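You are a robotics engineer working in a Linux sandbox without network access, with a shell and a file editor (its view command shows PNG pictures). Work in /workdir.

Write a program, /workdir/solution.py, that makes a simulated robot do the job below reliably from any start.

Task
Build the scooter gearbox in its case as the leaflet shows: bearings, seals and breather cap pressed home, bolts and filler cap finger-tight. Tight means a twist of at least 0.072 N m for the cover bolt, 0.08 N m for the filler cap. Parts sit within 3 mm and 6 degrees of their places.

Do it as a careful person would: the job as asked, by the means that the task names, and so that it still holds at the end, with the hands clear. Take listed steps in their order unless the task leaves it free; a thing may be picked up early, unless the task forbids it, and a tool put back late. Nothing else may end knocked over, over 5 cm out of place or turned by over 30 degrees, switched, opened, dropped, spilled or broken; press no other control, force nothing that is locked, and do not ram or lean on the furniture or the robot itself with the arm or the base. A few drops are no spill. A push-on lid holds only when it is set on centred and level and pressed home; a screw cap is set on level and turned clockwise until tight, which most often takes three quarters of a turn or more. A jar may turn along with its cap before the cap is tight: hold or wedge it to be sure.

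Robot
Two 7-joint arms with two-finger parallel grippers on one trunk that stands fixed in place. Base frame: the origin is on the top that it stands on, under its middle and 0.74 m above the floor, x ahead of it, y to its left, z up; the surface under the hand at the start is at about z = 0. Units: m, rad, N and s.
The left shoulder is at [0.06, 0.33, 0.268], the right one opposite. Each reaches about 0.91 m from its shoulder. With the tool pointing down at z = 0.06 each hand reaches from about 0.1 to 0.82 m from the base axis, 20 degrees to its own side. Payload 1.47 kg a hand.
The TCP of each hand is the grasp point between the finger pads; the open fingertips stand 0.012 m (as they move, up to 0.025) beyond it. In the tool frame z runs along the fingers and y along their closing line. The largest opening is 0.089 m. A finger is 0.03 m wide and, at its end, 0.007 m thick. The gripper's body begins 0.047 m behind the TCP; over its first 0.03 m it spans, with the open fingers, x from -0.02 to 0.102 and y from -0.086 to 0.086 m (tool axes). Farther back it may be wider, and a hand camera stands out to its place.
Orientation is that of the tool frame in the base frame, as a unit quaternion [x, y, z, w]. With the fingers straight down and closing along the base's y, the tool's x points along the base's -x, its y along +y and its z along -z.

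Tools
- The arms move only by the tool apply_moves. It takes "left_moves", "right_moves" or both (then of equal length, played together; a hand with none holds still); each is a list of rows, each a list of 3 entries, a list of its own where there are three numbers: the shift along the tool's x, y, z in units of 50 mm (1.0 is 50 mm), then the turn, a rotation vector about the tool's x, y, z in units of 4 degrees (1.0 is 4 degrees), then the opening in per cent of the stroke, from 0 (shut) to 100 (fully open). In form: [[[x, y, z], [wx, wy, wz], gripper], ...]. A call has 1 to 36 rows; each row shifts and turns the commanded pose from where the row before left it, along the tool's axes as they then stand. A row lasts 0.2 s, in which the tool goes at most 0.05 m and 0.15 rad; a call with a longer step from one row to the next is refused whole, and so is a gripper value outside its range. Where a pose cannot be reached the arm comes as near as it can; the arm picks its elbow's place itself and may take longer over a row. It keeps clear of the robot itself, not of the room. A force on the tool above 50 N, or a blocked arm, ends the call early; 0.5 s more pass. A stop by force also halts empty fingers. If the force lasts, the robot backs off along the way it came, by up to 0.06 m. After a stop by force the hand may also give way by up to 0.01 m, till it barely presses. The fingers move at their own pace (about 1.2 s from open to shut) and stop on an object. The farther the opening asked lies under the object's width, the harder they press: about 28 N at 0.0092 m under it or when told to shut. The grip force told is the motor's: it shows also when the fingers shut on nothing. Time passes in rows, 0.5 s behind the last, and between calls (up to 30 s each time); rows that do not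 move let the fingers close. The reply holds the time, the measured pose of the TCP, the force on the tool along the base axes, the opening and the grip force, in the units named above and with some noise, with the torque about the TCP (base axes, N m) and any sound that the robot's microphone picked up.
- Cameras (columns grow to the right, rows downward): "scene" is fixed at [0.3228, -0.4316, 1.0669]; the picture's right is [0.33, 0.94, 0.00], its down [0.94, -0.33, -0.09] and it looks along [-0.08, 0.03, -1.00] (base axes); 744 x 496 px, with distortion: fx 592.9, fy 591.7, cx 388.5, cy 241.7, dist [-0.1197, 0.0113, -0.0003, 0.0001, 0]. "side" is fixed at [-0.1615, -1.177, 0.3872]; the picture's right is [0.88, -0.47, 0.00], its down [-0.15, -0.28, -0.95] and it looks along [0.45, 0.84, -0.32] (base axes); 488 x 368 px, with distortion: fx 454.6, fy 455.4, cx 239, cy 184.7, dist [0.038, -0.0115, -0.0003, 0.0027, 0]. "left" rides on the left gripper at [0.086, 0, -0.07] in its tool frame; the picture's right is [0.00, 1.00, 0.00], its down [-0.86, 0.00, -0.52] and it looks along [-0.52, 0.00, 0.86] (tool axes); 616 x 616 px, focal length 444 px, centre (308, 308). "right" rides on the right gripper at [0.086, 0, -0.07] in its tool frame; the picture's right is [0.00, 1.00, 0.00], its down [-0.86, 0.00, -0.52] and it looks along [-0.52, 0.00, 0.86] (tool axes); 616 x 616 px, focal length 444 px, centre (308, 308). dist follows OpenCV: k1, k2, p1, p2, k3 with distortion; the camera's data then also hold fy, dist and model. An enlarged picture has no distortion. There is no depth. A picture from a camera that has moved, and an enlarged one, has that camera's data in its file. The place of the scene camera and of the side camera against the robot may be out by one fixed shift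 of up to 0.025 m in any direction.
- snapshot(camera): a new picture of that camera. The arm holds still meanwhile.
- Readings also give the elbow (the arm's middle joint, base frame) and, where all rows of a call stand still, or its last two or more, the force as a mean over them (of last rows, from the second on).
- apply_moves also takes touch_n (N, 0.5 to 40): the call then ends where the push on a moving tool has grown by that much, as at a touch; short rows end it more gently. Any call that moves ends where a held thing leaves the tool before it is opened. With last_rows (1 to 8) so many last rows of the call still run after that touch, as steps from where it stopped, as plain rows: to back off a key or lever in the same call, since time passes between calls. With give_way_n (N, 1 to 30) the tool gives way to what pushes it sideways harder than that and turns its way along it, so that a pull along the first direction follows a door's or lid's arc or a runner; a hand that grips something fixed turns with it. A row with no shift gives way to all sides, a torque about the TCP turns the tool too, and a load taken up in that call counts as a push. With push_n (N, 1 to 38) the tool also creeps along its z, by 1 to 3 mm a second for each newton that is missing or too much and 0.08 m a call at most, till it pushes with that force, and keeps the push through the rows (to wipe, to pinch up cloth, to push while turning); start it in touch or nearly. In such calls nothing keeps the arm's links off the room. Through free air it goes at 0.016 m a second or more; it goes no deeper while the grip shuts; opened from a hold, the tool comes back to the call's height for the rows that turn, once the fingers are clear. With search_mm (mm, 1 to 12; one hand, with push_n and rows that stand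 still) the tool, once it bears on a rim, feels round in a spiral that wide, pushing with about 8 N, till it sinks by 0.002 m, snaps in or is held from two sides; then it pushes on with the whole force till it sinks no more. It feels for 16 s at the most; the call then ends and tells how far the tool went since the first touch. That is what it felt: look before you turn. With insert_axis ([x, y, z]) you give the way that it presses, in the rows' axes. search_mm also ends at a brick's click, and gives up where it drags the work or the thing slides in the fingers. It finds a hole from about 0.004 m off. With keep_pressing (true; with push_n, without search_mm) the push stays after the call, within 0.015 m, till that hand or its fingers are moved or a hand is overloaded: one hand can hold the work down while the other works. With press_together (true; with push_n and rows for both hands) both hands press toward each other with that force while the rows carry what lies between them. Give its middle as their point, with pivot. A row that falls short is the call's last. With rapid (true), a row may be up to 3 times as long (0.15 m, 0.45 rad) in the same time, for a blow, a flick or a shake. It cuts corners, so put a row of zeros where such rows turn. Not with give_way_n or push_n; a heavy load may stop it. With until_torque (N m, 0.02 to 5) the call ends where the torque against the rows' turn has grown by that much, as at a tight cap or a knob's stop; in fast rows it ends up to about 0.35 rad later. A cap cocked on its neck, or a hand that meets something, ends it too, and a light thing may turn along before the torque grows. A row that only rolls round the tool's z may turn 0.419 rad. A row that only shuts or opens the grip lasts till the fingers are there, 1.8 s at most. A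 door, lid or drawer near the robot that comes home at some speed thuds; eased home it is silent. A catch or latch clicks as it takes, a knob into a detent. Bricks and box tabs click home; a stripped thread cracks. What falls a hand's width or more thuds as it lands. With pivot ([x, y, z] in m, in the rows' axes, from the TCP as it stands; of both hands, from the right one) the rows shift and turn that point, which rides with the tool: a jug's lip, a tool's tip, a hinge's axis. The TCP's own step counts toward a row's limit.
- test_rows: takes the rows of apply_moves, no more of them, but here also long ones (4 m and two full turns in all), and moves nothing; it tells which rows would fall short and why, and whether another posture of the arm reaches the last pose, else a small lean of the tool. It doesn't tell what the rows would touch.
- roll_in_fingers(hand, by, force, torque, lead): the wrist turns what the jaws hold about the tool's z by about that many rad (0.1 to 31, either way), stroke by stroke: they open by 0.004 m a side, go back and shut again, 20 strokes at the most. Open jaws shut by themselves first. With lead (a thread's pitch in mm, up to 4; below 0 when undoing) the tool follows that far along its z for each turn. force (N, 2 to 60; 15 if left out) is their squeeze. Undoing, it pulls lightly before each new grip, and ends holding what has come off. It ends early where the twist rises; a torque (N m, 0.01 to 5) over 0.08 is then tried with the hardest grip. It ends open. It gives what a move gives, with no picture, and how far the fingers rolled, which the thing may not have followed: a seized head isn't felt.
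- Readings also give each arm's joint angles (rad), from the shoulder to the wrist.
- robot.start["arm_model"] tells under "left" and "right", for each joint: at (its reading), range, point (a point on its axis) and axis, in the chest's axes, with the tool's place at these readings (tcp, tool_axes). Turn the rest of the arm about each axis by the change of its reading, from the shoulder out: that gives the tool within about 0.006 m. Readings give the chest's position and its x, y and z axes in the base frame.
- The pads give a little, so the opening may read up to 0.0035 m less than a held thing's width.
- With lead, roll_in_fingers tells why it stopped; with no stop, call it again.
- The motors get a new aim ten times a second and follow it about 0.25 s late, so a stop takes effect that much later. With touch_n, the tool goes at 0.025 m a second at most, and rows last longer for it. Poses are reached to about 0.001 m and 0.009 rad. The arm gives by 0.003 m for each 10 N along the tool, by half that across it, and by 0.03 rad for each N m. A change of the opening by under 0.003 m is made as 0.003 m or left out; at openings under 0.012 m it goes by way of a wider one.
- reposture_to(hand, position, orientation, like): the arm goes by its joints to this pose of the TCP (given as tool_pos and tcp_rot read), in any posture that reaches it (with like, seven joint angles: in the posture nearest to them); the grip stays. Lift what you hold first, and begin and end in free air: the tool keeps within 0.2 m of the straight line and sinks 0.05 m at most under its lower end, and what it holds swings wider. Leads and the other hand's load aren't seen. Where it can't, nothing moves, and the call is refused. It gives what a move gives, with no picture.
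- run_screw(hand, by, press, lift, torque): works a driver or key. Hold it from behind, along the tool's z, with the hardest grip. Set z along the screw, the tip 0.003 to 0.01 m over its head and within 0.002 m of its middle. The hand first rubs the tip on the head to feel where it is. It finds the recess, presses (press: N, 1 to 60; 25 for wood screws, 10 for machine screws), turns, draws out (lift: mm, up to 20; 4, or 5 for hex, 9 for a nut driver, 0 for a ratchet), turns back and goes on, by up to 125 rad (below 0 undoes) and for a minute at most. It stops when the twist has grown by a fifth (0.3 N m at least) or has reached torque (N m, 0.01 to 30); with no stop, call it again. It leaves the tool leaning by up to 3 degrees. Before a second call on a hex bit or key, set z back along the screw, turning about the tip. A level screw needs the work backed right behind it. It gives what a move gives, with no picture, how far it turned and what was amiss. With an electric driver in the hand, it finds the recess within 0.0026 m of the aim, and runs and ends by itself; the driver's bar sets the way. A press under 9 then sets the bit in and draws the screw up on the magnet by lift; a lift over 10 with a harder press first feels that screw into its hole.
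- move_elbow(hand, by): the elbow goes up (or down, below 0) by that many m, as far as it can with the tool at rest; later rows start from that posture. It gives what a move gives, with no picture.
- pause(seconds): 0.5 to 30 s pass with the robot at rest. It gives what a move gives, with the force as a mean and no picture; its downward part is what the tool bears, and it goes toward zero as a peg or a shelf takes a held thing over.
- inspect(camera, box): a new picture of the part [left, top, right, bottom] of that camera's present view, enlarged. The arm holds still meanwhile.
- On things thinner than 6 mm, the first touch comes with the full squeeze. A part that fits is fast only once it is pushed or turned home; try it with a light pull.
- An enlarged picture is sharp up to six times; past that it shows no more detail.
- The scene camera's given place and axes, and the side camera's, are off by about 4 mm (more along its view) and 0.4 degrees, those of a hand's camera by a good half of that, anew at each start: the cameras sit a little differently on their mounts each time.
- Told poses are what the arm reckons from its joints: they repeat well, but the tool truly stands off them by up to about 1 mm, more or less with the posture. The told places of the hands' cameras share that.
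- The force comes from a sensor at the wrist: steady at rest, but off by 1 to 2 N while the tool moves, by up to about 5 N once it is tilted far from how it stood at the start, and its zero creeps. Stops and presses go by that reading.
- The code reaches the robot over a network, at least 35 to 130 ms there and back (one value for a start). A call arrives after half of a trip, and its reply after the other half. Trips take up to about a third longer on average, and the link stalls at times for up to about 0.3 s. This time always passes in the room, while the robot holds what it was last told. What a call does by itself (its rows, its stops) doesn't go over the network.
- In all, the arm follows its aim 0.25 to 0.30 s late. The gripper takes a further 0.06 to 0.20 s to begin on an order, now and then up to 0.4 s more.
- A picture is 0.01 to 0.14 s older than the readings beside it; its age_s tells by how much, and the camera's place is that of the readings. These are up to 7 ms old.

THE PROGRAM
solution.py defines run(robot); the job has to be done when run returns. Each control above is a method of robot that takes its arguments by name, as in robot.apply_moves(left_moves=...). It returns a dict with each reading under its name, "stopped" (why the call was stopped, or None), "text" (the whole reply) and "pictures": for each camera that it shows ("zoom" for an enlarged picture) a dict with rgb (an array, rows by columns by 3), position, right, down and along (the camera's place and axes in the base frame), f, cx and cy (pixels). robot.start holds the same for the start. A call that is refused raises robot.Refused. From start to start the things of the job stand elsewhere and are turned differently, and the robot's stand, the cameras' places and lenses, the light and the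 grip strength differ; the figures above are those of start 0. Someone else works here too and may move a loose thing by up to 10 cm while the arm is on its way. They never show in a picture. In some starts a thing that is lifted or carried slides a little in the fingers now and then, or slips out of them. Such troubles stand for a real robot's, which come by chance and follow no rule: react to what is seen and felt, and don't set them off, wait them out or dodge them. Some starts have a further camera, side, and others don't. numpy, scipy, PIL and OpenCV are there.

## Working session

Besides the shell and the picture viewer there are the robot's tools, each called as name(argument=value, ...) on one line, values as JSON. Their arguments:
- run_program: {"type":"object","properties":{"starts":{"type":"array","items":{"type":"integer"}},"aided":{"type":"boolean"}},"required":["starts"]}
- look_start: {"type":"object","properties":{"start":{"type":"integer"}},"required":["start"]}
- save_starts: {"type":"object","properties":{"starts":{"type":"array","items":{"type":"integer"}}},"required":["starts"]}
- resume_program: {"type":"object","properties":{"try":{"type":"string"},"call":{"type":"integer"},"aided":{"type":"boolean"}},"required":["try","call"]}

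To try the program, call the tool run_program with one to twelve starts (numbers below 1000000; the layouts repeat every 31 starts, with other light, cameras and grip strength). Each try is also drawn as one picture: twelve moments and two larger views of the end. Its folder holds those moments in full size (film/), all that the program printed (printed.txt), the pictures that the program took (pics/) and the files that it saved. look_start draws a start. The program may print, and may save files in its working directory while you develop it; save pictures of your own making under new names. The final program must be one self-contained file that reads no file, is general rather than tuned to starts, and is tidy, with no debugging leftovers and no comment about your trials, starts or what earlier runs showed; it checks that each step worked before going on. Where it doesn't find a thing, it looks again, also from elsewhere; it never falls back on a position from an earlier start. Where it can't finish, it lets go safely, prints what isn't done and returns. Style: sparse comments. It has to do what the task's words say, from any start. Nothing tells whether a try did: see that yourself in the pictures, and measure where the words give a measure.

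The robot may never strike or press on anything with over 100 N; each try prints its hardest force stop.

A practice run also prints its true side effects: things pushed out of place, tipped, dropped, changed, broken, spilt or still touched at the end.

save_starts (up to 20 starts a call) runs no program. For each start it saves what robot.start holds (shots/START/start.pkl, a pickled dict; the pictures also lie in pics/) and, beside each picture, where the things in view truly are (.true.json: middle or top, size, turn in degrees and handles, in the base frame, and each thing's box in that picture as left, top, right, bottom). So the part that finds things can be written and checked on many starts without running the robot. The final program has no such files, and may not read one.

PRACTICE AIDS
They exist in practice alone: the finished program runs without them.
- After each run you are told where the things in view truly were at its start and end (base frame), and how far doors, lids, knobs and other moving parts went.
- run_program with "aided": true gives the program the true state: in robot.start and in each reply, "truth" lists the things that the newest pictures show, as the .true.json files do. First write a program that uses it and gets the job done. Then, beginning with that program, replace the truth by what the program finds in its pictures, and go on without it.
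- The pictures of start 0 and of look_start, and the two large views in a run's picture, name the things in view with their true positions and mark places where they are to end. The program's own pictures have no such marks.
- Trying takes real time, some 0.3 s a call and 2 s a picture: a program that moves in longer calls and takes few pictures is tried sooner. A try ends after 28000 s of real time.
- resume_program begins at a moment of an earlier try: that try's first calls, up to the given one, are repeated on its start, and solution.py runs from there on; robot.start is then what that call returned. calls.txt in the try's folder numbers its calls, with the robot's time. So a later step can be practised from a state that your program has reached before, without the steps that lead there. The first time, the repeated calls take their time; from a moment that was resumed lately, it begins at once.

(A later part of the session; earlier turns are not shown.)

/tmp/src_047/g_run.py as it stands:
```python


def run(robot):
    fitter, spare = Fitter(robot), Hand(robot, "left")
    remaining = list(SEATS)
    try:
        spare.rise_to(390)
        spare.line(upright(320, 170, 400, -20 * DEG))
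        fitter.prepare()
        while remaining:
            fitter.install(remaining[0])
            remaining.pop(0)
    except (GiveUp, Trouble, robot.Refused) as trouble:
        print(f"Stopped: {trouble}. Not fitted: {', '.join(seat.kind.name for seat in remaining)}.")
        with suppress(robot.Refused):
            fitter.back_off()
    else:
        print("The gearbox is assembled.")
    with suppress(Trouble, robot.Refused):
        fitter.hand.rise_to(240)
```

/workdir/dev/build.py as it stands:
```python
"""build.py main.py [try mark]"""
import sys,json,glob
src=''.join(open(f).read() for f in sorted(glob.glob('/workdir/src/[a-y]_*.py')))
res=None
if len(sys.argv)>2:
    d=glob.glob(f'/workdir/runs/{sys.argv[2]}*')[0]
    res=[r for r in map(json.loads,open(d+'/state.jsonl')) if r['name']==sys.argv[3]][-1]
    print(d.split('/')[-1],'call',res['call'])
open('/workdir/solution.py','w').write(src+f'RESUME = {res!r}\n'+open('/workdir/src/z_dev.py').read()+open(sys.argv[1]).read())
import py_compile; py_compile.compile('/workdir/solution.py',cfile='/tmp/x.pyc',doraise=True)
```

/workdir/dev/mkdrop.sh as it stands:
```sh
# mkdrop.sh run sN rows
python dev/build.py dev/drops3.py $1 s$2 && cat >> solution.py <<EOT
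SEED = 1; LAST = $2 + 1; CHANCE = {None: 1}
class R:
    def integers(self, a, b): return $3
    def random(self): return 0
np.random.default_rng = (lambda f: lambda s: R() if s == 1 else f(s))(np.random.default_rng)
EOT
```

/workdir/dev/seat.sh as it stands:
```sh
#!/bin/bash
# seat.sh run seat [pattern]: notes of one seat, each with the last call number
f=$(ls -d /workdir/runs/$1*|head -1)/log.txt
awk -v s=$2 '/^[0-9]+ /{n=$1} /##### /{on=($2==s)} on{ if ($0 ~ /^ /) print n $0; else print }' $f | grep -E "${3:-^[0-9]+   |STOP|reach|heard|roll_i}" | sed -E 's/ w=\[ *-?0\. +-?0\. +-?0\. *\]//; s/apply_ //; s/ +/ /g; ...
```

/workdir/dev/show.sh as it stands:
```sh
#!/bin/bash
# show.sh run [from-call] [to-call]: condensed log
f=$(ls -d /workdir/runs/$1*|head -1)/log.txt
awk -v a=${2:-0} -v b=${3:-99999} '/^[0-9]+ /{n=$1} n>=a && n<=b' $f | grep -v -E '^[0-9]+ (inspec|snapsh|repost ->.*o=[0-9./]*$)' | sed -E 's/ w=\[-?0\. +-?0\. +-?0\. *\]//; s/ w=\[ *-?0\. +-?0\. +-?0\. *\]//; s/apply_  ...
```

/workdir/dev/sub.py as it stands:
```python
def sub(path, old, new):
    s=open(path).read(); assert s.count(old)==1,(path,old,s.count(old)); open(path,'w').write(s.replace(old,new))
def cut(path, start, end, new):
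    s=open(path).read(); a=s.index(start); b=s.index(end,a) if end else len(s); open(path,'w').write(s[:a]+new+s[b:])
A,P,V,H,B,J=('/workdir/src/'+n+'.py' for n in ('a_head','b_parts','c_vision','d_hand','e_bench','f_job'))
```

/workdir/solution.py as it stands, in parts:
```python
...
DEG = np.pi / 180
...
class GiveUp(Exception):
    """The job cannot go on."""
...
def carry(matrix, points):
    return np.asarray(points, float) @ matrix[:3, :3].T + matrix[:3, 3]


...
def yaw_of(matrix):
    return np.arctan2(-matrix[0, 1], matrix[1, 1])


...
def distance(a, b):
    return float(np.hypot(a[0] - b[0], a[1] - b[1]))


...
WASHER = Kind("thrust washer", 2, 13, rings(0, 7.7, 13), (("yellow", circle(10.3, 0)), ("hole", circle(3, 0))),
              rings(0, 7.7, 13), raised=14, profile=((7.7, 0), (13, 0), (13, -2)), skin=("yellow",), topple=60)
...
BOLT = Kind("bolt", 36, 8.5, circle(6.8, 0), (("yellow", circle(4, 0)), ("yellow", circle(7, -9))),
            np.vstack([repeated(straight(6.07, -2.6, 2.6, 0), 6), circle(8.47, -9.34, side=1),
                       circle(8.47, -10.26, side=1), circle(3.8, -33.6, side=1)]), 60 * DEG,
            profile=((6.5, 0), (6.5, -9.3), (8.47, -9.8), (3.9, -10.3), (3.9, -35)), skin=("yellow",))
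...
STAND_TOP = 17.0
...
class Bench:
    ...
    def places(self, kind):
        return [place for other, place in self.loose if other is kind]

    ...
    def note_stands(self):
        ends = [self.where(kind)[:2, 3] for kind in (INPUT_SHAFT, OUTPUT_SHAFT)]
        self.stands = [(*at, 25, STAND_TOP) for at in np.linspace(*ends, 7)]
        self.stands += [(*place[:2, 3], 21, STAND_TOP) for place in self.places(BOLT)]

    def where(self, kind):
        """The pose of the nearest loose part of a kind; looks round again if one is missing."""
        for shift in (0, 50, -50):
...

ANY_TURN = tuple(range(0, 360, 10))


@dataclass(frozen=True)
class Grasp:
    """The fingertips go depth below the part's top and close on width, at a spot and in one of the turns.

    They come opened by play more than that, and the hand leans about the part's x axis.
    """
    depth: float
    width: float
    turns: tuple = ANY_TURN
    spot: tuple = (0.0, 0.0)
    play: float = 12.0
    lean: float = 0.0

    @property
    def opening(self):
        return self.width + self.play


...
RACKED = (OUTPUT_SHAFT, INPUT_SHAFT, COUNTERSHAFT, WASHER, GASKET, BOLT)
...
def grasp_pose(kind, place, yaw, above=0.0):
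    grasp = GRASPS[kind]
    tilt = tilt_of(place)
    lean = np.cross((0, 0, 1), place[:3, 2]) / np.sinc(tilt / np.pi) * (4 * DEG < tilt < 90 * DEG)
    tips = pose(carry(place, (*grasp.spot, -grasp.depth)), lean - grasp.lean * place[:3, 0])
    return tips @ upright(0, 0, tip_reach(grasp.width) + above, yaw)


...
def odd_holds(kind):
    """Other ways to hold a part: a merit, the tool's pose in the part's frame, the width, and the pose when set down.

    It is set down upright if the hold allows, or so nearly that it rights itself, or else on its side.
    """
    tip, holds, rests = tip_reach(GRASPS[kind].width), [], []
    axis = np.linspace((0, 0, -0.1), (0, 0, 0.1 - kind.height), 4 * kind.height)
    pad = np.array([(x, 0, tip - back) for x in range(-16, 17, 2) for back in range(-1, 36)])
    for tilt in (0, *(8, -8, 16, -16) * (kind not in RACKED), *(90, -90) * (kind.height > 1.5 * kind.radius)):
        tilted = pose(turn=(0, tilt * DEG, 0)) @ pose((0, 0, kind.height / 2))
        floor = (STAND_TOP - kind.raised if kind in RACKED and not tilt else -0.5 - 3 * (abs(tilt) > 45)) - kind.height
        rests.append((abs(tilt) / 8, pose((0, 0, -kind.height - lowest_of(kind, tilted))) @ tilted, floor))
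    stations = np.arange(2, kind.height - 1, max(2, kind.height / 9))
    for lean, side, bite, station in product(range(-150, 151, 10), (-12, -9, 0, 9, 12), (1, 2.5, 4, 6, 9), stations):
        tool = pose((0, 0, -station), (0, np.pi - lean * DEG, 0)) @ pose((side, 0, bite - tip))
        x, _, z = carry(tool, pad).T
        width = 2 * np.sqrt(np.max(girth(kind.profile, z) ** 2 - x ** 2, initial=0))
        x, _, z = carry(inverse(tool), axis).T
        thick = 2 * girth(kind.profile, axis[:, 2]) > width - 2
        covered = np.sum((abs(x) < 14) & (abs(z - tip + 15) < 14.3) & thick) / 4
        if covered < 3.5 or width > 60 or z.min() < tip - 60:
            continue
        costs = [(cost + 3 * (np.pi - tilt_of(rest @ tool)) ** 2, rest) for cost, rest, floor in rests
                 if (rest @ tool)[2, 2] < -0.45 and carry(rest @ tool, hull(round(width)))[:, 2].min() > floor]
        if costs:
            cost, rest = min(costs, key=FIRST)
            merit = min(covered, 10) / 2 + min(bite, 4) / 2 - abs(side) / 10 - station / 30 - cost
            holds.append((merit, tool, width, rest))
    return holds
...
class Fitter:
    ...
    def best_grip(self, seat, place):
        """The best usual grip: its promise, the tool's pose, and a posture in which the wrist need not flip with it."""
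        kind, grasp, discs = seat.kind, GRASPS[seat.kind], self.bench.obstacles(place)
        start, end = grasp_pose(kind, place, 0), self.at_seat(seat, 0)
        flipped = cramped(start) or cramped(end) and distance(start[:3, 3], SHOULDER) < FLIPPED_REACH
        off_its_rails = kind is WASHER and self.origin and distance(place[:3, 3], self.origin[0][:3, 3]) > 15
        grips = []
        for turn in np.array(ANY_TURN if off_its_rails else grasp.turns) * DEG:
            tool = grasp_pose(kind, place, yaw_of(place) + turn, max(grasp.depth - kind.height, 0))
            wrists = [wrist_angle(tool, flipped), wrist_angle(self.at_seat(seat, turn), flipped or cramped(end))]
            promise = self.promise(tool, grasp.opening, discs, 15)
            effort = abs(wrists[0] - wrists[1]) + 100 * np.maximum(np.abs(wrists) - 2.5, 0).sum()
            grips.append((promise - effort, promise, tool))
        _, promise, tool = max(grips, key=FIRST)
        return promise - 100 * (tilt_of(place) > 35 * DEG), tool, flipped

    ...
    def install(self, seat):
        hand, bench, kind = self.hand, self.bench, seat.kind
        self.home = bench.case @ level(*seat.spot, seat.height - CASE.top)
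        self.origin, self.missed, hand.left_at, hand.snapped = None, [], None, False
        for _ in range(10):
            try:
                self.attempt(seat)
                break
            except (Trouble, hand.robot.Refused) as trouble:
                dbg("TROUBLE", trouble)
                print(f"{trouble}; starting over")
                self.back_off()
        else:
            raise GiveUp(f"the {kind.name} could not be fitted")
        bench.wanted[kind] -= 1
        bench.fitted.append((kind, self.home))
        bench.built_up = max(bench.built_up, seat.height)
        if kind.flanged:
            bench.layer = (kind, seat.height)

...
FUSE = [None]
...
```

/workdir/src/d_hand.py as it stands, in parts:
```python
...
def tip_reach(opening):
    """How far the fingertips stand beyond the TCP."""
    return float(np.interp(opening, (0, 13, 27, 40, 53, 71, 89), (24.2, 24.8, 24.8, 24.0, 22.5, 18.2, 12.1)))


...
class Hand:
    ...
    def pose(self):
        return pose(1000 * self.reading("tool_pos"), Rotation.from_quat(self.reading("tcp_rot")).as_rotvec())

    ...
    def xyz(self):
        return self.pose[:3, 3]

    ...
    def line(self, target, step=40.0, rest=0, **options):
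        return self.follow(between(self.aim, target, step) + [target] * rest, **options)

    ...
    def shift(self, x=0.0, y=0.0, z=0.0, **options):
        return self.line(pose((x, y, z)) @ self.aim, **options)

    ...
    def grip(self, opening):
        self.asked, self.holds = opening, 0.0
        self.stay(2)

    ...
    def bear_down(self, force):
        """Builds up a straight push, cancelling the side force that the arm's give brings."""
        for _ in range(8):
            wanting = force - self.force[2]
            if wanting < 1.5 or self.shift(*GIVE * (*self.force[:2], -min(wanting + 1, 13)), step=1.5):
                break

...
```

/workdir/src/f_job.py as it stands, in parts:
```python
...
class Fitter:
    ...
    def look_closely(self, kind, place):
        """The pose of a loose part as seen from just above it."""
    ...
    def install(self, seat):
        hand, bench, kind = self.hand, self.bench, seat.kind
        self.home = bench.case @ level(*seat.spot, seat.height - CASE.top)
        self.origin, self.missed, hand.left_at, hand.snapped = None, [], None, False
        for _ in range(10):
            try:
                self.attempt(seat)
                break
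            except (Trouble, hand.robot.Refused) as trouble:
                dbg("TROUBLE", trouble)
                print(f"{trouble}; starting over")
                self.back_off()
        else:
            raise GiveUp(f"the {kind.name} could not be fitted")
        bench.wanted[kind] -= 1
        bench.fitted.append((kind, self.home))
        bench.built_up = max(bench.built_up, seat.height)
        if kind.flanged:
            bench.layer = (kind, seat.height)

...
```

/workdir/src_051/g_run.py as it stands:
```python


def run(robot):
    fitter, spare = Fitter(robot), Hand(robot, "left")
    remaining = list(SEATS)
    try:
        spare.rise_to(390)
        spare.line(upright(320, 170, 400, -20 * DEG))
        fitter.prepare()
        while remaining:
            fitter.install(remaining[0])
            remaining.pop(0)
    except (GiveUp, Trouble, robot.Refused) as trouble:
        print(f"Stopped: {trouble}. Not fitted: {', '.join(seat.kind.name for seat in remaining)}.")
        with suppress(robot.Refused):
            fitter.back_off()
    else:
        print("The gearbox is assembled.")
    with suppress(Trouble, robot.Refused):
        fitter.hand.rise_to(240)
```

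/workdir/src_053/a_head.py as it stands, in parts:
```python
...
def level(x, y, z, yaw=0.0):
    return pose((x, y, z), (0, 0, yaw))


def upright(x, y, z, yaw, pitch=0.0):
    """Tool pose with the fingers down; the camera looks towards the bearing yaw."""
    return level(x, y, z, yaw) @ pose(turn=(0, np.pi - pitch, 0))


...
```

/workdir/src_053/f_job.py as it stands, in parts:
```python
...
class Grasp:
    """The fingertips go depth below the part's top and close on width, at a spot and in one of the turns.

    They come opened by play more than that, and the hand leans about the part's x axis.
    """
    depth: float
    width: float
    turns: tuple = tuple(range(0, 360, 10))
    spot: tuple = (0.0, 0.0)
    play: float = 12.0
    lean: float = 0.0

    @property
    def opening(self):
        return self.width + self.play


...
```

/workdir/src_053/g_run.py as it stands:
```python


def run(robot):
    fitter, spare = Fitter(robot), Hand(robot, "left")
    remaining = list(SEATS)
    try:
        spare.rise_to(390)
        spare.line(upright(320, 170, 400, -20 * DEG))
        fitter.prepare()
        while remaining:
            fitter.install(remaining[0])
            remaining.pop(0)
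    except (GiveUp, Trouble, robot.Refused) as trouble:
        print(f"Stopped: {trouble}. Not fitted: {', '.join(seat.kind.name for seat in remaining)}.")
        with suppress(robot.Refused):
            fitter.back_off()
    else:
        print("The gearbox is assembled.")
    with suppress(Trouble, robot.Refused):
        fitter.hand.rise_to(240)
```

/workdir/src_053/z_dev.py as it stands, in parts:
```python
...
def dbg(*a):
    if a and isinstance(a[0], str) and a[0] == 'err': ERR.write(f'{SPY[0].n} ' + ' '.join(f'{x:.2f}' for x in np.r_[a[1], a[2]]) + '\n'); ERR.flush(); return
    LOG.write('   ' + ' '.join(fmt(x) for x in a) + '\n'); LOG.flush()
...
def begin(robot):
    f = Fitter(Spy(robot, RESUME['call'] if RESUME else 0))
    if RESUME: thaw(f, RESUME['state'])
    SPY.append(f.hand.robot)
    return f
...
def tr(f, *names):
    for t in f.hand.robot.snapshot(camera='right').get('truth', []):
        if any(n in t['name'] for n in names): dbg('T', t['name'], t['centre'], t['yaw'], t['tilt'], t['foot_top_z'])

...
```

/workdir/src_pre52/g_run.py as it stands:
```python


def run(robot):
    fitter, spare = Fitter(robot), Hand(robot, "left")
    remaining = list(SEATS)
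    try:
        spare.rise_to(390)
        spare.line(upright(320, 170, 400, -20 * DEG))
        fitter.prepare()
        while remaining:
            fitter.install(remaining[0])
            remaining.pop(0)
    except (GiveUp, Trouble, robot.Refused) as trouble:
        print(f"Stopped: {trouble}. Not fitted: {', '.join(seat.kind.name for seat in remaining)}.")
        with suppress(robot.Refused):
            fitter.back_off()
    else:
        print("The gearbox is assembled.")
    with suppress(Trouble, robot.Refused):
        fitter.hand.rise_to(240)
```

```bash
cd /workdir && W=160 bash dev/seat.sh 056_start769 7 | grep -v -E "sighting|second" | head -30
```

```text
318 look thrust washer [-2.21 1.62 0.09] 0.09 0.21 1.00
321 grip 25.60 [0.2 -0.24 -0.49] [-0.3 0. 0.5]
322 ref [-0.19 0.23 19.81] [-0.15 0.01 19.81] [-0.37 0.01 20.05] [0.28 -0.04] 0.89
323 carry [40. 40. 73. 81. 91. 129. 129. 129. 129.] 1.31
325 DROPPED [336.09 -536.96 102.53]
326 TROUBLE the part slipped out of the fingers
348 found [340.44 -570.07 3.34] 10.46
348 usual 1.32 10.46
348 odd -300 []
356 look thrust washer [-0.24 0.13 0.14] -11.53 11.13 1.00
358 r7 d=[-3.2 0. 16.2] g=38.0 touch_n=5 -> t=473 p=[337.4 -566.3 27. ] yaw=129.3 tilt=[6.1 -9. ] F=[-1. 0.1 1.5] T=[0.02 -0.06 0.03] o=37.9/0 STOP row 7: touch
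359 r2 d=[0. 0. 0.] g=0.0 -> t=474 p=[337.6 -566.4 27.7] yaw=129.3 tilt=[6.1 -9. ] F=[0.2 0.6 2.8] T=[0. 0. -0.01] o=0.0/22 STOP row 2: the held thing left the 
359 grip 0.00 [-0.36 0.11 3.31] [0.2 0.6 2.8]
359 TROUBLE the fingers missed the thrust washer
379 found [332.18 -577.58 1. ] 0.00
379 usual 6.71 0.00
384 look thrust washer [-0.44 0.33 0. ] -14.00 0.00 0.98
386 r7 d=[0. 0. 16.5] g=38.0 touch_n=5 -> t=528 p=[331.9 -577.2 29. ] yaw=-0.2 tilt=[-0.1 -0.1] F=[-0.5 0.5 1.3] T=[0. -0.04 0. ] o=37.7/0 STOP row 6: touch
386 TROUBLE the fingers met something beside the thrust washer
405 found [332.04 -577.23 1. ] 0.00
405 usual 3.99 0.00
410 look thrust washer [0.05 -0.24 0. ] -14.00 0.00 1.00
412 r7 d=[0. 0. 16.5] g=38.0 touch_n=5 -> t=578 p=[332.1 -577.7 37.7] yaw=90.0 tilt=[0. 0.2] F=[-0.8 0.2 1.2] T=[-0.05 -0.07 -0.01] o=38.4/0 STOP row 3: touch
412 TROUBLE the fingers met something beside the thrust washer
431 found [332.07 -577.68 1. ] 0.00
431 usual 6.71 0.00
436 look thrust washer [0.25 0.82 0. ] -14.00 0.00 1.00
438 r7 d=[0. 0. 16.5] g=38.0 touch_n=5 -> t=628 p=[332. -577.2 30.2] yaw=-99.8 tilt=[-0.1 0.1] F=[-0.2 0.2 0.6] T=[0.03 -0.03 0.01] o=37.9/0 STOP row 6: touch
438 TROUBLE the fingers met something beside the thrust washer
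466 found [331.9 -577.19 1. ] 0.00
```

```bash
cd /workdir && cat > /tmp/e.py <<'EOF'
exec(open('/workdir/dev/sub.py').read())
sub(J,'''        off_its_rails = kind is WASHER and self.origin and distance(place[:3, 3], self.origin[0][:3, 3]) > 15
        grips = []
        for turn in np.array(ANY_TURN if off_its_rails else grasp.turns) * DEG:
            tool = grasp_pose(kind, place, yaw_of(place) + turn, max(grasp.depth - kind.height, 0))
''','''        grips = []
        for turn in np.array(grasp.turns) * DEG:
            tool = grasp_pose(kind, place, yaw_of(place) + turn)
''')
sub(J,'''    turns: tuple = ANY_TURN
''','''    turns: tuple = tuple(range(0, 360, 10))
''')
sub(J,'''ANY_TURN = tuple(range(0, 360, 10))


''','')
sub(J,'''        floor = (STAND_TOP - kind.raised if kind in RACKED and not tilt else -0.5 - 3 * (abs(tilt) > 45)) - kind.height
''','''        floor = (stand - kind.raised if kind in RACKED and not tilt else -0.5 - 3 * (abs(tilt) > 45)) - kind.height
''')
sub(J,'''    axis = np.linspace((0, 0, -0.1)''','''    stand = 3 if kind is WASHER else STAND_TOP
    axis = np.linspace((0, 0, -0.1)''')
sub(J,'''np.arange(2, kind.height - 1, max(2, kind.height / 9))''','''np.arange(2, kind.height - 1, max(2, kind.height / 9)) if kind.height > 3 else [kind.height / 2]''')
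sub(J,'''if covered < 3.5 or''','''if covered < min(3.5, 0.6 * kind.height) or''')
sub(B,'''self.places(BOLT)]
''','''self.places(BOLT)]
        self.stands += [(*carry(place, (x, y, 0))[:2], 14, 11) for place in self.places(WASHER)
                        for x, y in product((-10, 10), repeat=2)]
''')
EOF
python /tmp/e.py && cat >> dev/mkdrop.sh <<'EOF'
cat >> solution.py <<EOT
_thaw = thaw
def thaw(f, text):
    _thaw(f, text)
    f.bench.stands += [(*carry(place, (x, y, 0))[:2], 14, 11) for place in f.bench.places(WASHER) for x, y in product((-10, 10), repeat=2)]
EOT
sed -i 's/hand.robot.n + 420/hand.robot.n + 170/' solution.py
EOF
bash dev/mkdrop.sh 053_start769 7 11
```

```text
053_start769 call 312
```

resume_program(try="053_start769", call=312, aided=true)

```text
start 769: the program ran to its end; ended at 574 s after 127 calls; force stops 0; side effects: none; picture: runs/057_start769/film.png
truly, at the start (base frame, m): input shaft middle [0.418, -0.358, 0.047], turned -103.0 degrees; countershaft middle [0.399, -0.441, 0.032], turned -103.0 degrees; output shaft middle [0.38, -0.524, 0.052], turned -103.0 degrees; final gear middle [0.26, -0.63, 0.011], turned -67.0 degrees; thrust washer middle [0.366, -0.603, 0.015], turned -95.0 degrees; hollow dowel middle [0.116, -0.607, 0.009], turned -106.0 degrees; hollow dowel middle [0.153, -0.75, 0.009], turned -120.0 degrees; case gasket middle [0.385, -0.145, 0.013], turned -90.0 degrees; gearbox cover middle [0.207, -0.137, 0.009], turned -101.0 degrees; small ball bearing middle [0.074, -0.546, 0.005], turned -74.0 degrees; medium ball bearing middle [0.115, -0.662, 0.006], turned -114.0 degrees; large ball bearing middle [0.043, -0.636, 0.006], turned -80.0 degrees; cover bolt middle [0.404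, -0.657, 0.018], turned -87.0 degrees; cover bolt middle [0.406, -0.693, 0.018], turned -87.0 degrees; cover bolt middle [0.408, -0.729, 0.018], turned -87.0 degrees; cover bolt middle [0.409, -0.765, 0.018], turned -87.0 degrees
truly, at the end (base frame, m): input shaft middle [0.24, -0.373, 0.059], turned -113.0 degrees; countershaft middle [0.24, -0.423, 0.045], turned -110.0 degrees; output shaft middle [0.24, -0.477, 0.066], turned -113.0 degrees; final gear middle [0.24, -0.477, 0.054], turned -50.0 degrees; thrust washer middle [0.24, -0.423, 0.059], turned -23.0 degrees; hollow dowel middle [0.116, -0.607, 0.009], turned -106.0 degrees; hollow dowel middle [0.153, -0.75, 0.009], turned -120.0 degrees; case gasket middle [0.385, -0.145, 0.013], turned -90.0 degrees; gearbox cover middle [0.207, -0.137, 0.009], turned -101.0 degrees; small ball bearing middle [0.24, -0.373, 0.021], turned -4.0 degrees; large ball bearing middle [0.24, -0.477, 0.022], turned -31.0 degrees; cover bolt middle [0.404, -0.657, 0.018], turned -87.0 degrees; cover bolt middle [0.406, -0.693, 0.018], turned -87.0 degrees; cover bolt middle [0.408, -0.729, 0.018], turned -87.0 degrees; cover bolt middle [0.409, -0.765, 0.018], turned -87.0 degrees; small oil seal middle [0.44, -0.607, 0.005], turned -103.0 degrees
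7
```

```bash
cd /workdir && W=160 bash dev/seat.sh 057_start769 7 | grep -v -E "sighting|second" | sed -n 5,45p
```

```text
325 DROPPED [317.79 -506.6 111.1 ]
326 TROUBLE the part slipped out of the fingers
348 found [346.14 -526.29 8.15] 34.31
348 usual -31.71 34.31
348 odd 6 (array([0.07, -0.02, -1. ]), np.float64(26.0), np.float64(8.537736462515939e-07))
352 r7 d=[-1.2 0. 16.5] g=34.0 touch_n=5 -> t=465 p=[333. -523.3 33.9] yaw=166.4 tilt=[4.1 -0.8] F=[-0.3 0.5 0.8] T=[-0.04 0. -0.01] o=34.0/0 STOP row 6: touch
352 TROUBLE the fingers met something beside the thrust washer
369 found [346.17 -526.42 8.16] 34.33
369 usual -31.69 34.33
369 odd 1.22 (array([-0.12, -0.2 , -0.97]), np.float64(25.992053094914098), np.float64(0.0))
374 grip 25.60 [0.34 0.58 0.44] [0. 0.2 0.4]
375 rest [366.19 -602.63 16.09] 195.00 0.00 [-0.62 -0.17 -0.77]
379 lined [0.59 -0.22 0.15]
381 lined [-0.28 0.57 0.07]
383 lined [0.59 -0.12 0.45]
385 lined [0.19 -0.02 0.15]
399 fed 3.01 [-1.9 0.3 4.1]
402 TROUBLE the thrust washer had to be set right
403 found [366.19 -602.63 15.09] 0.25
403 usual 5.06 0.25
409 look thrust washer [-0.57 0.03 0. ] 0.09 0.20 1.00
412 grip 25.60 [0.09 0.09 0.01] [-0.2 0.2 0.6]
413 ref [0.17 -0. 20.31] [-0.02 0.01 20.31] [-0.28 0.01 20.59] [0.28 0.07] 0.89
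414 carry [39. 39. 72. 80. 91. 129. 129. 129. 129.] 0.83
416 hold [-0.02 0.01 20.31] [0.05 0.01 -0.08] 0.02 [0.35 0.14] 0.93
417 locate [-0.5 0.55 0.38] -0.07 0.69
419 hold [-0.03 0.01 20.29] [0.24 -0. -0.25] -0.01 [0.2 0.13] 0.91
420 locate [-0.07 0.01 -0.03] -0.05 0.68
421 lined [-0.28 1.06 0.15]
423 lined [-0.11 0.12 0.25]
432 fed 3.45 [0.1 -0.2 -0.2]
436 sight thrust washer [0. -0.71 0.75] [0.12 -0.23] 0.81
```

```bash
cd /workdir && bash dev/mkdrop.sh 053_start769 7 11 && sed -i 's/hand.robot.n + 170/hand.robot.n + 700/; s/for _ in range(10):/for _ in range(30):/' solution.py && cat >> solution.py <<'EOF'
FUSES = [10, 11, 12, 11, 14, 16]
_pick = Fitter.learn_hold
def learn_hold(self, *a):
    FUSE[0] = FUSES.pop(0) if FUSES else None
    return _pick(self, *a)
Fitter.learn_hold = learn_hold
_p2 = Fitter.pick
def pick(self, *a):
    if len(self.missed) > 4: raise GiveUp('misses')
    return _p2(self, *a)
Fitter.pick = pick
EOF
```

```text
053_start769 call 312
```

resume_program(try="053_start769", call=312, aided=true)

```text
start 769: the program ran to its end; ended at 837 s after 270 calls; force stops 0; side effects: none; picture: runs/058_start769/film.png
truly, at the start (base frame, m): input shaft middle [0.418, -0.358, 0.047], turned -103.0 degrees; countershaft middle [0.399, -0.441, 0.032], turned -103.0 degrees; output shaft middle [0.38, -0.524, 0.052], turned -103.0 degrees; final gear middle [0.26, -0.63, 0.011], turned -67.0 degrees; thrust washer middle [0.366, -0.603, 0.015], turned -95.0 degrees; hollow dowel middle [0.116, -0.607, 0.009], turned -106.0 degrees; hollow dowel middle [0.153, -0.75, 0.009], turned -120.0 degrees; case gasket middle [0.385, -0.145, 0.013], turned -90.0 degrees; gearbox cover middle [0.207, -0.137, 0.009],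 turned -101.0 degrees; small ball bearing middle [0.074, -0.546, 0.005], turned -74.0 degrees; medium ball bearing middle [0.115, -0.662, 0.006], turned -114.0 degrees; large ball bearing middle [0.043, -0.636, 0.006], turned -80.0 degrees; cover bolt middle [0.404, -0.657, 0.018], turned -87.0 degrees; cover bolt middle [0.406, -0.693, 0.018], turned -87.0 degrees; cover bolt middle [0.408, -0.729, 0.018], turned -87.0 degrees; cover bolt middle [0.409, -0.765, 0.018], turned -87.0 degrees
truly, at the end (base frame, m): input shaft middle [0.24, -0.373, 0.059], turned -113.0 degrees; countershaft middle [0.24, -0.423, 0.045], turned -110.0 degrees; output shaft middle [0.24, -0.477, 0.066], turned -113.0 degrees; final gear middle [0.24, -0.477, 0.054], turned -50.0 degrees; thrust washer middle [0.331, -0.489, 0.001], turned 152.0 degrees; hollow dowel middle [0.116, -0.607, 0.009], turned -106.0 degrees; hollow dowel middle [0.153, -0.75, 0.009], turned -120.0 degrees; case gasket middle [0.385, -0.145, 0.013], turned -90.0 degrees; gearbox cover middle [0.207, -0.137, 0.009], turned -101.0 degrees; small ball bearing middle [0.24, -0.373, 0.021], turned -4.0 degrees; cover bolt middle [0.404, -0.657, 0.018], turned -87.0 degrees; cover bolt middle [0.406, -0.693, 0.018], turned -87.0 degrees; cover bolt middle [0.408, -0.729, 0.018], turned -87.0 degrees; cover bolt middle [0.409, -0.765, 0.018], turned -87.0 degrees; small oil seal middle [0.44, -0.607, 0.005], turned -103.0 degrees; large oil seal middle [0.34, -0.719, 0.005], turned -87.0 degrees
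7!
```

```bash
cd /workdir && W=160 bash dev/seat.sh 058_start769 7 | grep -v -E "sighting|second|lined|carry|ref|usual|slipped" | sed 's/np.float64//g' | sed -n 3,70p
```

```text
325 DROPPED [336.04 -536.83 102.56]
348 found [330.21 -480.25 1. ] 0.00
348 odd 5.72 (array([-0., 0., -1.]), (25.92296279363144), (0.0))
353 grip 0.00 [0.09 -0.98 1.7 ] [-1.3 0. 4.5]
353 TROUBLE the fingers missed the thrust washer
372 found [331.05 -482.97 1. ] 0.00
372 odd 0.91 (array([-0., -0., -1.]), (25.92296279363144), (0.0))
377 grip 0.00 [0.4 -0.24 1.6 ] [-1.1 0.4 5.6]
377 TROUBLE the fingers missed the thrust washer
396 found [329.47 -487.95 1. ] 0.00
396 odd -0.41 (array([-0., -0., -1.]), (25.92296279363144), (8.537736462515939e-07))
400 r7 d=[0. 0. 16.5] g=33.9 touch_n=5 -> t=561 p=[338.9 -488.1 24.9] yaw=4.9 tilt=[0.1 0.1] F=[-0.2 -0.3 1.1] T=[0.05 -0.06 0.07] o=33.6/0 STOP row 7: touch
401 grip 0.00 [0.76 -1.4 3.1 ] [-0.7 -0.8 4.4]
401 TROUBLE the fingers missed the thrust washer
420 found [330.78 -492.19 1. ] 0.00
420 odd -1.39 (array([0., -0., -1.]), (26.0), (0.0))
425 grip 0.00 [0.79 -0.62 1.9 ] [-1. 0.2 5.5]
425 TROUBLE the fingers missed the thrust washer
494 found [332.11 -489.64 1. ] 0.00
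494 odd -4.02 (array([-0.5 , -0.06, -0.87]), (26.0), (0.0))
498 r7 d=[-8.2 0. 14.3] g=34.0 touch_n=5 -> t=722 p=[334. -489.8 29.2] yaw=7.1 tilt=[-28.4 -3.3] F=[-0.3 0.3 1. ] T=[0.01 -0.03 0. ] o=33.6/0 STOP row 7: touch
499 r2 d=[0. 0. 0.] g=0.0 -> t=724 p=[334.5 -490. 30.5] yaw=7.1 tilt=[-28.4 -3.3] F=[-0.3 0.5 1.4] T=[-0.03 -0.04 0.04] o=0.0/23 STOP row 1: the held thing left
499 grip 0.00 [0.89 -0.55 2.89] [-0.3 0.5 1.4]
499 TROUBLE the fingers missed the thrust washer
579 found [330.98 -489.75 1. ] 0.00
579 GAVE UP misses
```

```bash
cd /workdir && W=170 bash dev/show.sh 058_start769 350 353; cat > dev/w1.py <<'EOF'
def run(robot):
    f = begin(robot); hand = f.hand
    hand.aim = hand.pose; hand.asked = 34; hand.holds = 0
    hand.shift(z=45)
    for force, yaw in ((4, 0), (8, 0), (14, 0), (2, 0), (8, 0)):
        hand.grip(34)
        place = f.look_closely(WASHER, level(*hand.xyz[:2], 2))
        tool = upright(*place[:2, 3], tip_reach(34), yaw_of(hand.pose))
        hand.line(pose((0, 0, 8)) @ tool, step=15)
        hand.line(pose((0, 0, -2)) @ tool, step=1.5, touch_n=2)
        hand.bear_down(force)
        hand.grip(0)
        dbg('RESULT', force, hand.opening, hand.tips, hand.force)
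        hand.shift(z=12, step=3)
        tr(f, 'washer')
        dbg('LIFTED', hand.opening)
        hand.shift(z=-8, step=3, touch_n=2)
        hand.grip(34)
        hand.shift(z=45)
EOF
python dev/build.py dev/w1.py 053_start769 s7
```

```text
350 r5 d=[ 0. 0. 135.7] g=33.9 -> t=465 p=[ 338.8 -480.2 74.3] yaw=-178.6 tilt=[-0. 0.1] F=[-0.3 0.3 0. ] T=[-0.02 -0.05 0. ] o=34.0/0
351 r3 d=[ 0. 0. 33.] g=33.9 touch_n=5 -> t=467 p=[ 339.3 -480.6 41. ] yaw=-178.6 tilt=[-0. 0.1] F=[-0.5 0.2 0. ] T=[-0.01 -0.07 -0.01] o=34.0/0
352 r7 d=[ 0. 0. 16.5] g=33.9 touch_n=5 -> t=469 p=[ 339.2 -480.7 25.2] yaw=-178.6 tilt=[-0. 0.1] F=[-0.4 0.1 0.2] T=[ 0.02 -0.06 0. ] o=34.0/0
353 r2 d=[0. 0. 0.] g=0.0 -> t=471 p=[ 339.3 -481. 26.5] yaw=-178.6 tilt=[0. 0.] F=[-1.3 0. 4.5] T=[-0.03 0. -0.02] o=0.0/22
 grip 0.00 [ 0.09 -0.98 1.7 ] [-1.3 0. 4.5]
 TROUBLE the fingers missed the thrust washer
053_start769 call 312
```

resume_program(try="058_start769", call=352, aided=true)

```text
start 769: the program ran to its end; ended at 529 s after 58 calls; force stops 0; side effects: none; picture: runs/059_start769/film.png
truly, at the start (base frame, m): input shaft middle [0.418, -0.358, 0.047], turned -103.0 degrees; countershaft middle [0.399, -0.441, 0.032], turned -103.0 degrees; output shaft middle [0.38, -0.524, 0.052], turned -103.0 degrees; final gear middle [0.26, -0.63, 0.011], turned -67.0 degrees; thrust washer middle [0.366, -0.603, 0.015], turned -95.0 degrees; hollow dowel middle [0.116, -0.607, 0.009], turned -106.0 degrees; hollow dowel middle [0.153, -0.75, 0.009], turned -120.0 degrees; case gasket middle [0.385, -0.145, 0.013], turned -90.0 degrees; gearbox cover middle [0.207, -0.137, 0.009], turned -101.0 degrees; small ball bearing middle [0.074, -0.546, 0.005],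 turned -74.0 degrees; medium ball bearing middle [0.115, -0.662, 0.006], turned -114.0 degrees; large ball bearing middle [0.043, -0.636, 0.006], turned -80.0 degrees; cover bolt middle [0.404, -0.657, 0.018], turned -87.0 degrees; cover bolt middle [0.406, -0.693, 0.018], turned -87.0 degrees; cover bolt middle [0.408, -0.729, 0.018], turned -87.0 degrees; cover bolt middle [0.409, -0.765, 0.018], turned -87.0 degrees
truly, at the end (base frame, m): input shaft middle [0.24, -0.373, 0.059], turned -113.0 degrees; countershaft middle [0.24, -0.423, 0.045], turned -110.0 degrees; output shaft middle [0.24, -0.477, 0.066], turned -113.0 degrees; final gear middle [0.24, -0.477, 0.054], turned -50.0 degrees; thrust washer middle [0.33, -0.48, 0.001], turned 153.0 degrees; hollow dowel middle [0.116, -0.607, 0.009], turned -106.0 degrees; hollow dowel middle [0.153, -0.75, 0.009], turned -120.0 degrees; case gasket middle [0.385, -0.145, 0.013], turned -90.0 degrees; gearbox cover middle [0.207, -0.137, 0.009], turned -101.0 degrees; small ball bearing middle [0.24, -0.373, 0.021], turned -4.0 degrees; cover bolt middle [0.404, -0.657, 0.018], turned -87.0 degrees; cover bolt middle [0.406, -0.693, 0.018], turned -87.0 degrees; cover bolt middle [0.408, -0.729, 0.018], turned -87.0 degrees; cover bolt middle [0.409, -0.765, 0.018], turned -87.0 degrees; small oil seal middle [0.44, -0.607, 0.005], turned -103.0 degrees; large oil seal middle [0.34, -0.719, 0.005], turned -87.0 degrees
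```

```bash
cd /workdir && grep -E "RESULT|LIFTED| T |look" runs/059*/log.txt
```

```text
   look thrust washer [-8.98 -0.2   0.  ] -14.00 0.00 0.98
   RESULT 4 0.00 8.10 [-1.5  0.6  4.6]
   T thrust washer [0.33, -0.48, 0.001] 153.00 0 [0.0, 0.002]
   LIFTED 0.00
   look thrust washer [ 0.28 -0.38  0.  ] -14.00 0.00 0.99
   RESULT 8 0.00 8.20 [-1.   1.4  8.9]
   T thrust washer [0.33, -0.48, 0.001] 153.00 0 [0.0, 0.002]
   LIFTED 0.00
   look thrust washer [ 0.39 -0.25  0.  ] -14.00 0.00 0.97
   RESULT 14 0.00 8.00 [-2.2  2.2 12.8]
   T thrust washer [0.33, -0.48, 0.001] 153.00 0 [0.0, 0.002]
   LIFTED 0.00
   look thrust washer [ 0.79 -0.29  0.  ] -14.00 0.00 0.97
   RESULT 2 0.00 8.50 [-0.2  0.1  0.2]
   T thrust washer [0.33, -0.48, 0.001] 153.00 0 [0.0, 0.002]
   LIFTED 0.00
   look thrust washer [-0.12  0.19  0.  ] -14.00 0.00 0.98
   RESULT 8 0.00 8.30 [-1.1 -0.1  8.6]
   T thrust washer [0.33, -0.48, 0.001] 153.00 0 [0.0, 0.002]
   LIFTED 0.00
```

```bash
cd /workdir && sed -i 's/upright(\*place\[:2, 3\], tip/upright(*place[:2, 3] + (8, 0), tip/' dev/w1.py && python dev/build.py dev/w1.py 053_start769 s7
```

```text
053_start769 call 312
```

resume_program(try="058_start769", call=352, aided=true)

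```text
start 769: the program ran to its end; ended at 530 s after 57 calls; force stops 1, the hardest at 51 N; side effects: none; picture: runs/060_start769/film.png
truly, at the start (base frame, m): input shaft middle [0.418, -0.358, 0.047], turned -103.0 degrees; countershaft middle [0.399, -0.441, 0.032], turned -103.0 degrees; output shaft middle [0.38, -0.524, 0.052], turned -103.0 degrees; final gear middle [0.26, -0.63, 0.011], turned -67.0 degrees; thrust washer middle [0.366, -0.603, 0.015], turned -95.0 degrees; hollow dowel middle [0.116, -0.607, 0.009], turned -106.0 degrees; hollow dowel middle [0.153, -0.75, 0.009], turned -120.0 degrees; case gasket middle [0.385, -0.145, 0.013], turned -90.0 degrees; gearbox cover middle [0.207, -0.137, 0.009], turned -101.0 degrees; small ball bearing middle [0.074, -0.546, 0.005], turned -74.0 degrees; medium ball bearing middle [0.115, -0.662, 0.006], turned -114.0 degrees; large ball bearing middle [0.043, -0.636, 0.006], turned -80.0 degrees; cover bolt middle [0.404, -0.657, 0.018], turned -87.0 degrees; cover bolt middle [0.406, -0.693, 0.018], turned -87.0 degrees; cover bolt middle [0.408, -0.729, 0.018], turned -87.0 degrees; cover bolt middle [0.409, -0.765, 0.018], turned -87.0 degrees
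truly, at the end (base frame, m): input shaft middle [0.24, -0.373, 0.059], turned -113.0 degrees; countershaft middle [0.24, -0.423, 0.045], turned -110.0 degrees; output shaft middle [0.24, -0.477, 0.066], turned -113.0 degrees; final gear middle [0.24, -0.477, 0.054], turned -50.0 degrees; thrust washer middle [0.332, -0.471, 0.001], turned 152.0 degrees; hollow dowel middle [0.116, -0.607, 0.009], turned -106.0 degrees; hollow dowel middle [0.153, -0.75, 0.009], turned -120.0 degrees; case gasket middle [0.385, -0.145, 0.013], turned -90.0 degrees; gearbox cover middle [0.207, -0.137, 0.009], turned -101.0 degrees; small ball bearing middle [0.24, -0.373, 0.021], turned -4.0 degrees; cover bolt middle [0.404, -0.657, 0.018], turned -87.0 degrees; cover bolt middle [0.406, -0.693, 0.018], turned -87.0 degrees; cover bolt middle [0.408, -0.729, 0.018], turned -87.0 degrees; cover bolt middle [0.409, -0.765, 0.018], turned -87.0 degrees; small oil seal middle [0.44, -0.607, 0.005], turned -103.0 degrees; large oil seal middle [0.34, -0.719, 0.005], turned -87.0 degrees
```

```bash
cd /workdir && grep -E "RESULT|LIFTED| T |look" runs/060*/log.txt
```

```text
   look thrust washer [-8.99 -0.2   0.  ] -14.00 0.00 0.97
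   RESULT 4 0.00 2.00 [-1.9  1.4  9.4]
   T thrust washer [0.33, -0.481, 0.001] 153.00 0 [0.0, 0.002]
   LIFTED 0.00
   look thrust washer [-7.59  3.84  0.  ] -14.00 0.00 0.97
   RESULT 8 0.00 2.50 [-0.3  0.2 -0.2]
   T thrust washer [0.331, -0.478, 0.001] 153.00 0 [0.0, 0.002]
   LIFTED 0.00
   look thrust washer [-8.86  0.82  0.  ] -14.00 0.00 0.95
   RESULT 14 0.00 2.50 [-0.6  1.   3.1]
   T thrust washer [0.331, -0.475, 0.001] 153.00 0 [0.0, 0.002]
   LIFTED 0.00
   look thrust washer [-10.37   6.2    0.  ] -14.00 0.00 0.97
   RESULT 2 0.00 2.20 [-1.1  0.5  7. ]
   T thrust washer [0.331, -0.469, 0.001] 152.00 0 [0.0, 0.002]
   LIFTED 0.00
   look thrust washer [-6.95  5.63  0.  ] -14.00 0.00 0.98
   RESULT 8 0.00 2.00 [-2.2  1.8 13.1]
   T thrust washer [0.332, -0.464, 0.001] 153.00 0 [0.0, 0.002]
   LIFTED 0.00
```

```bash
cd /workdir && cat > /tmp/e.py <<'EOF'
exec(open('/workdir/dev/sub.py').read())
sub('/workdir/src/g_run.py','''    except (GiveUp, Trouble, robot.Refused) as trouble:''','''    except Exception as trouble:''')
sub(J,'''            except (Trouble, hand.robot.Refused) as trouble:''','''            except (Trouble, hand.robot.Refused, ValueError, cv2.error) as trouble:''')
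EOF
python /tmp/e.py && python dev/final.py && python dev/lint.py | head -1 && rm -rf runs/052*/pics runs/052*/film runs/05[4-9]*/pics runs/060*/pics; df -h /workdir | tail -1
```

```text
1952 lines; 0 long
unused ['run']
/dev/vda        252G  4.1G   78G   5% /
```

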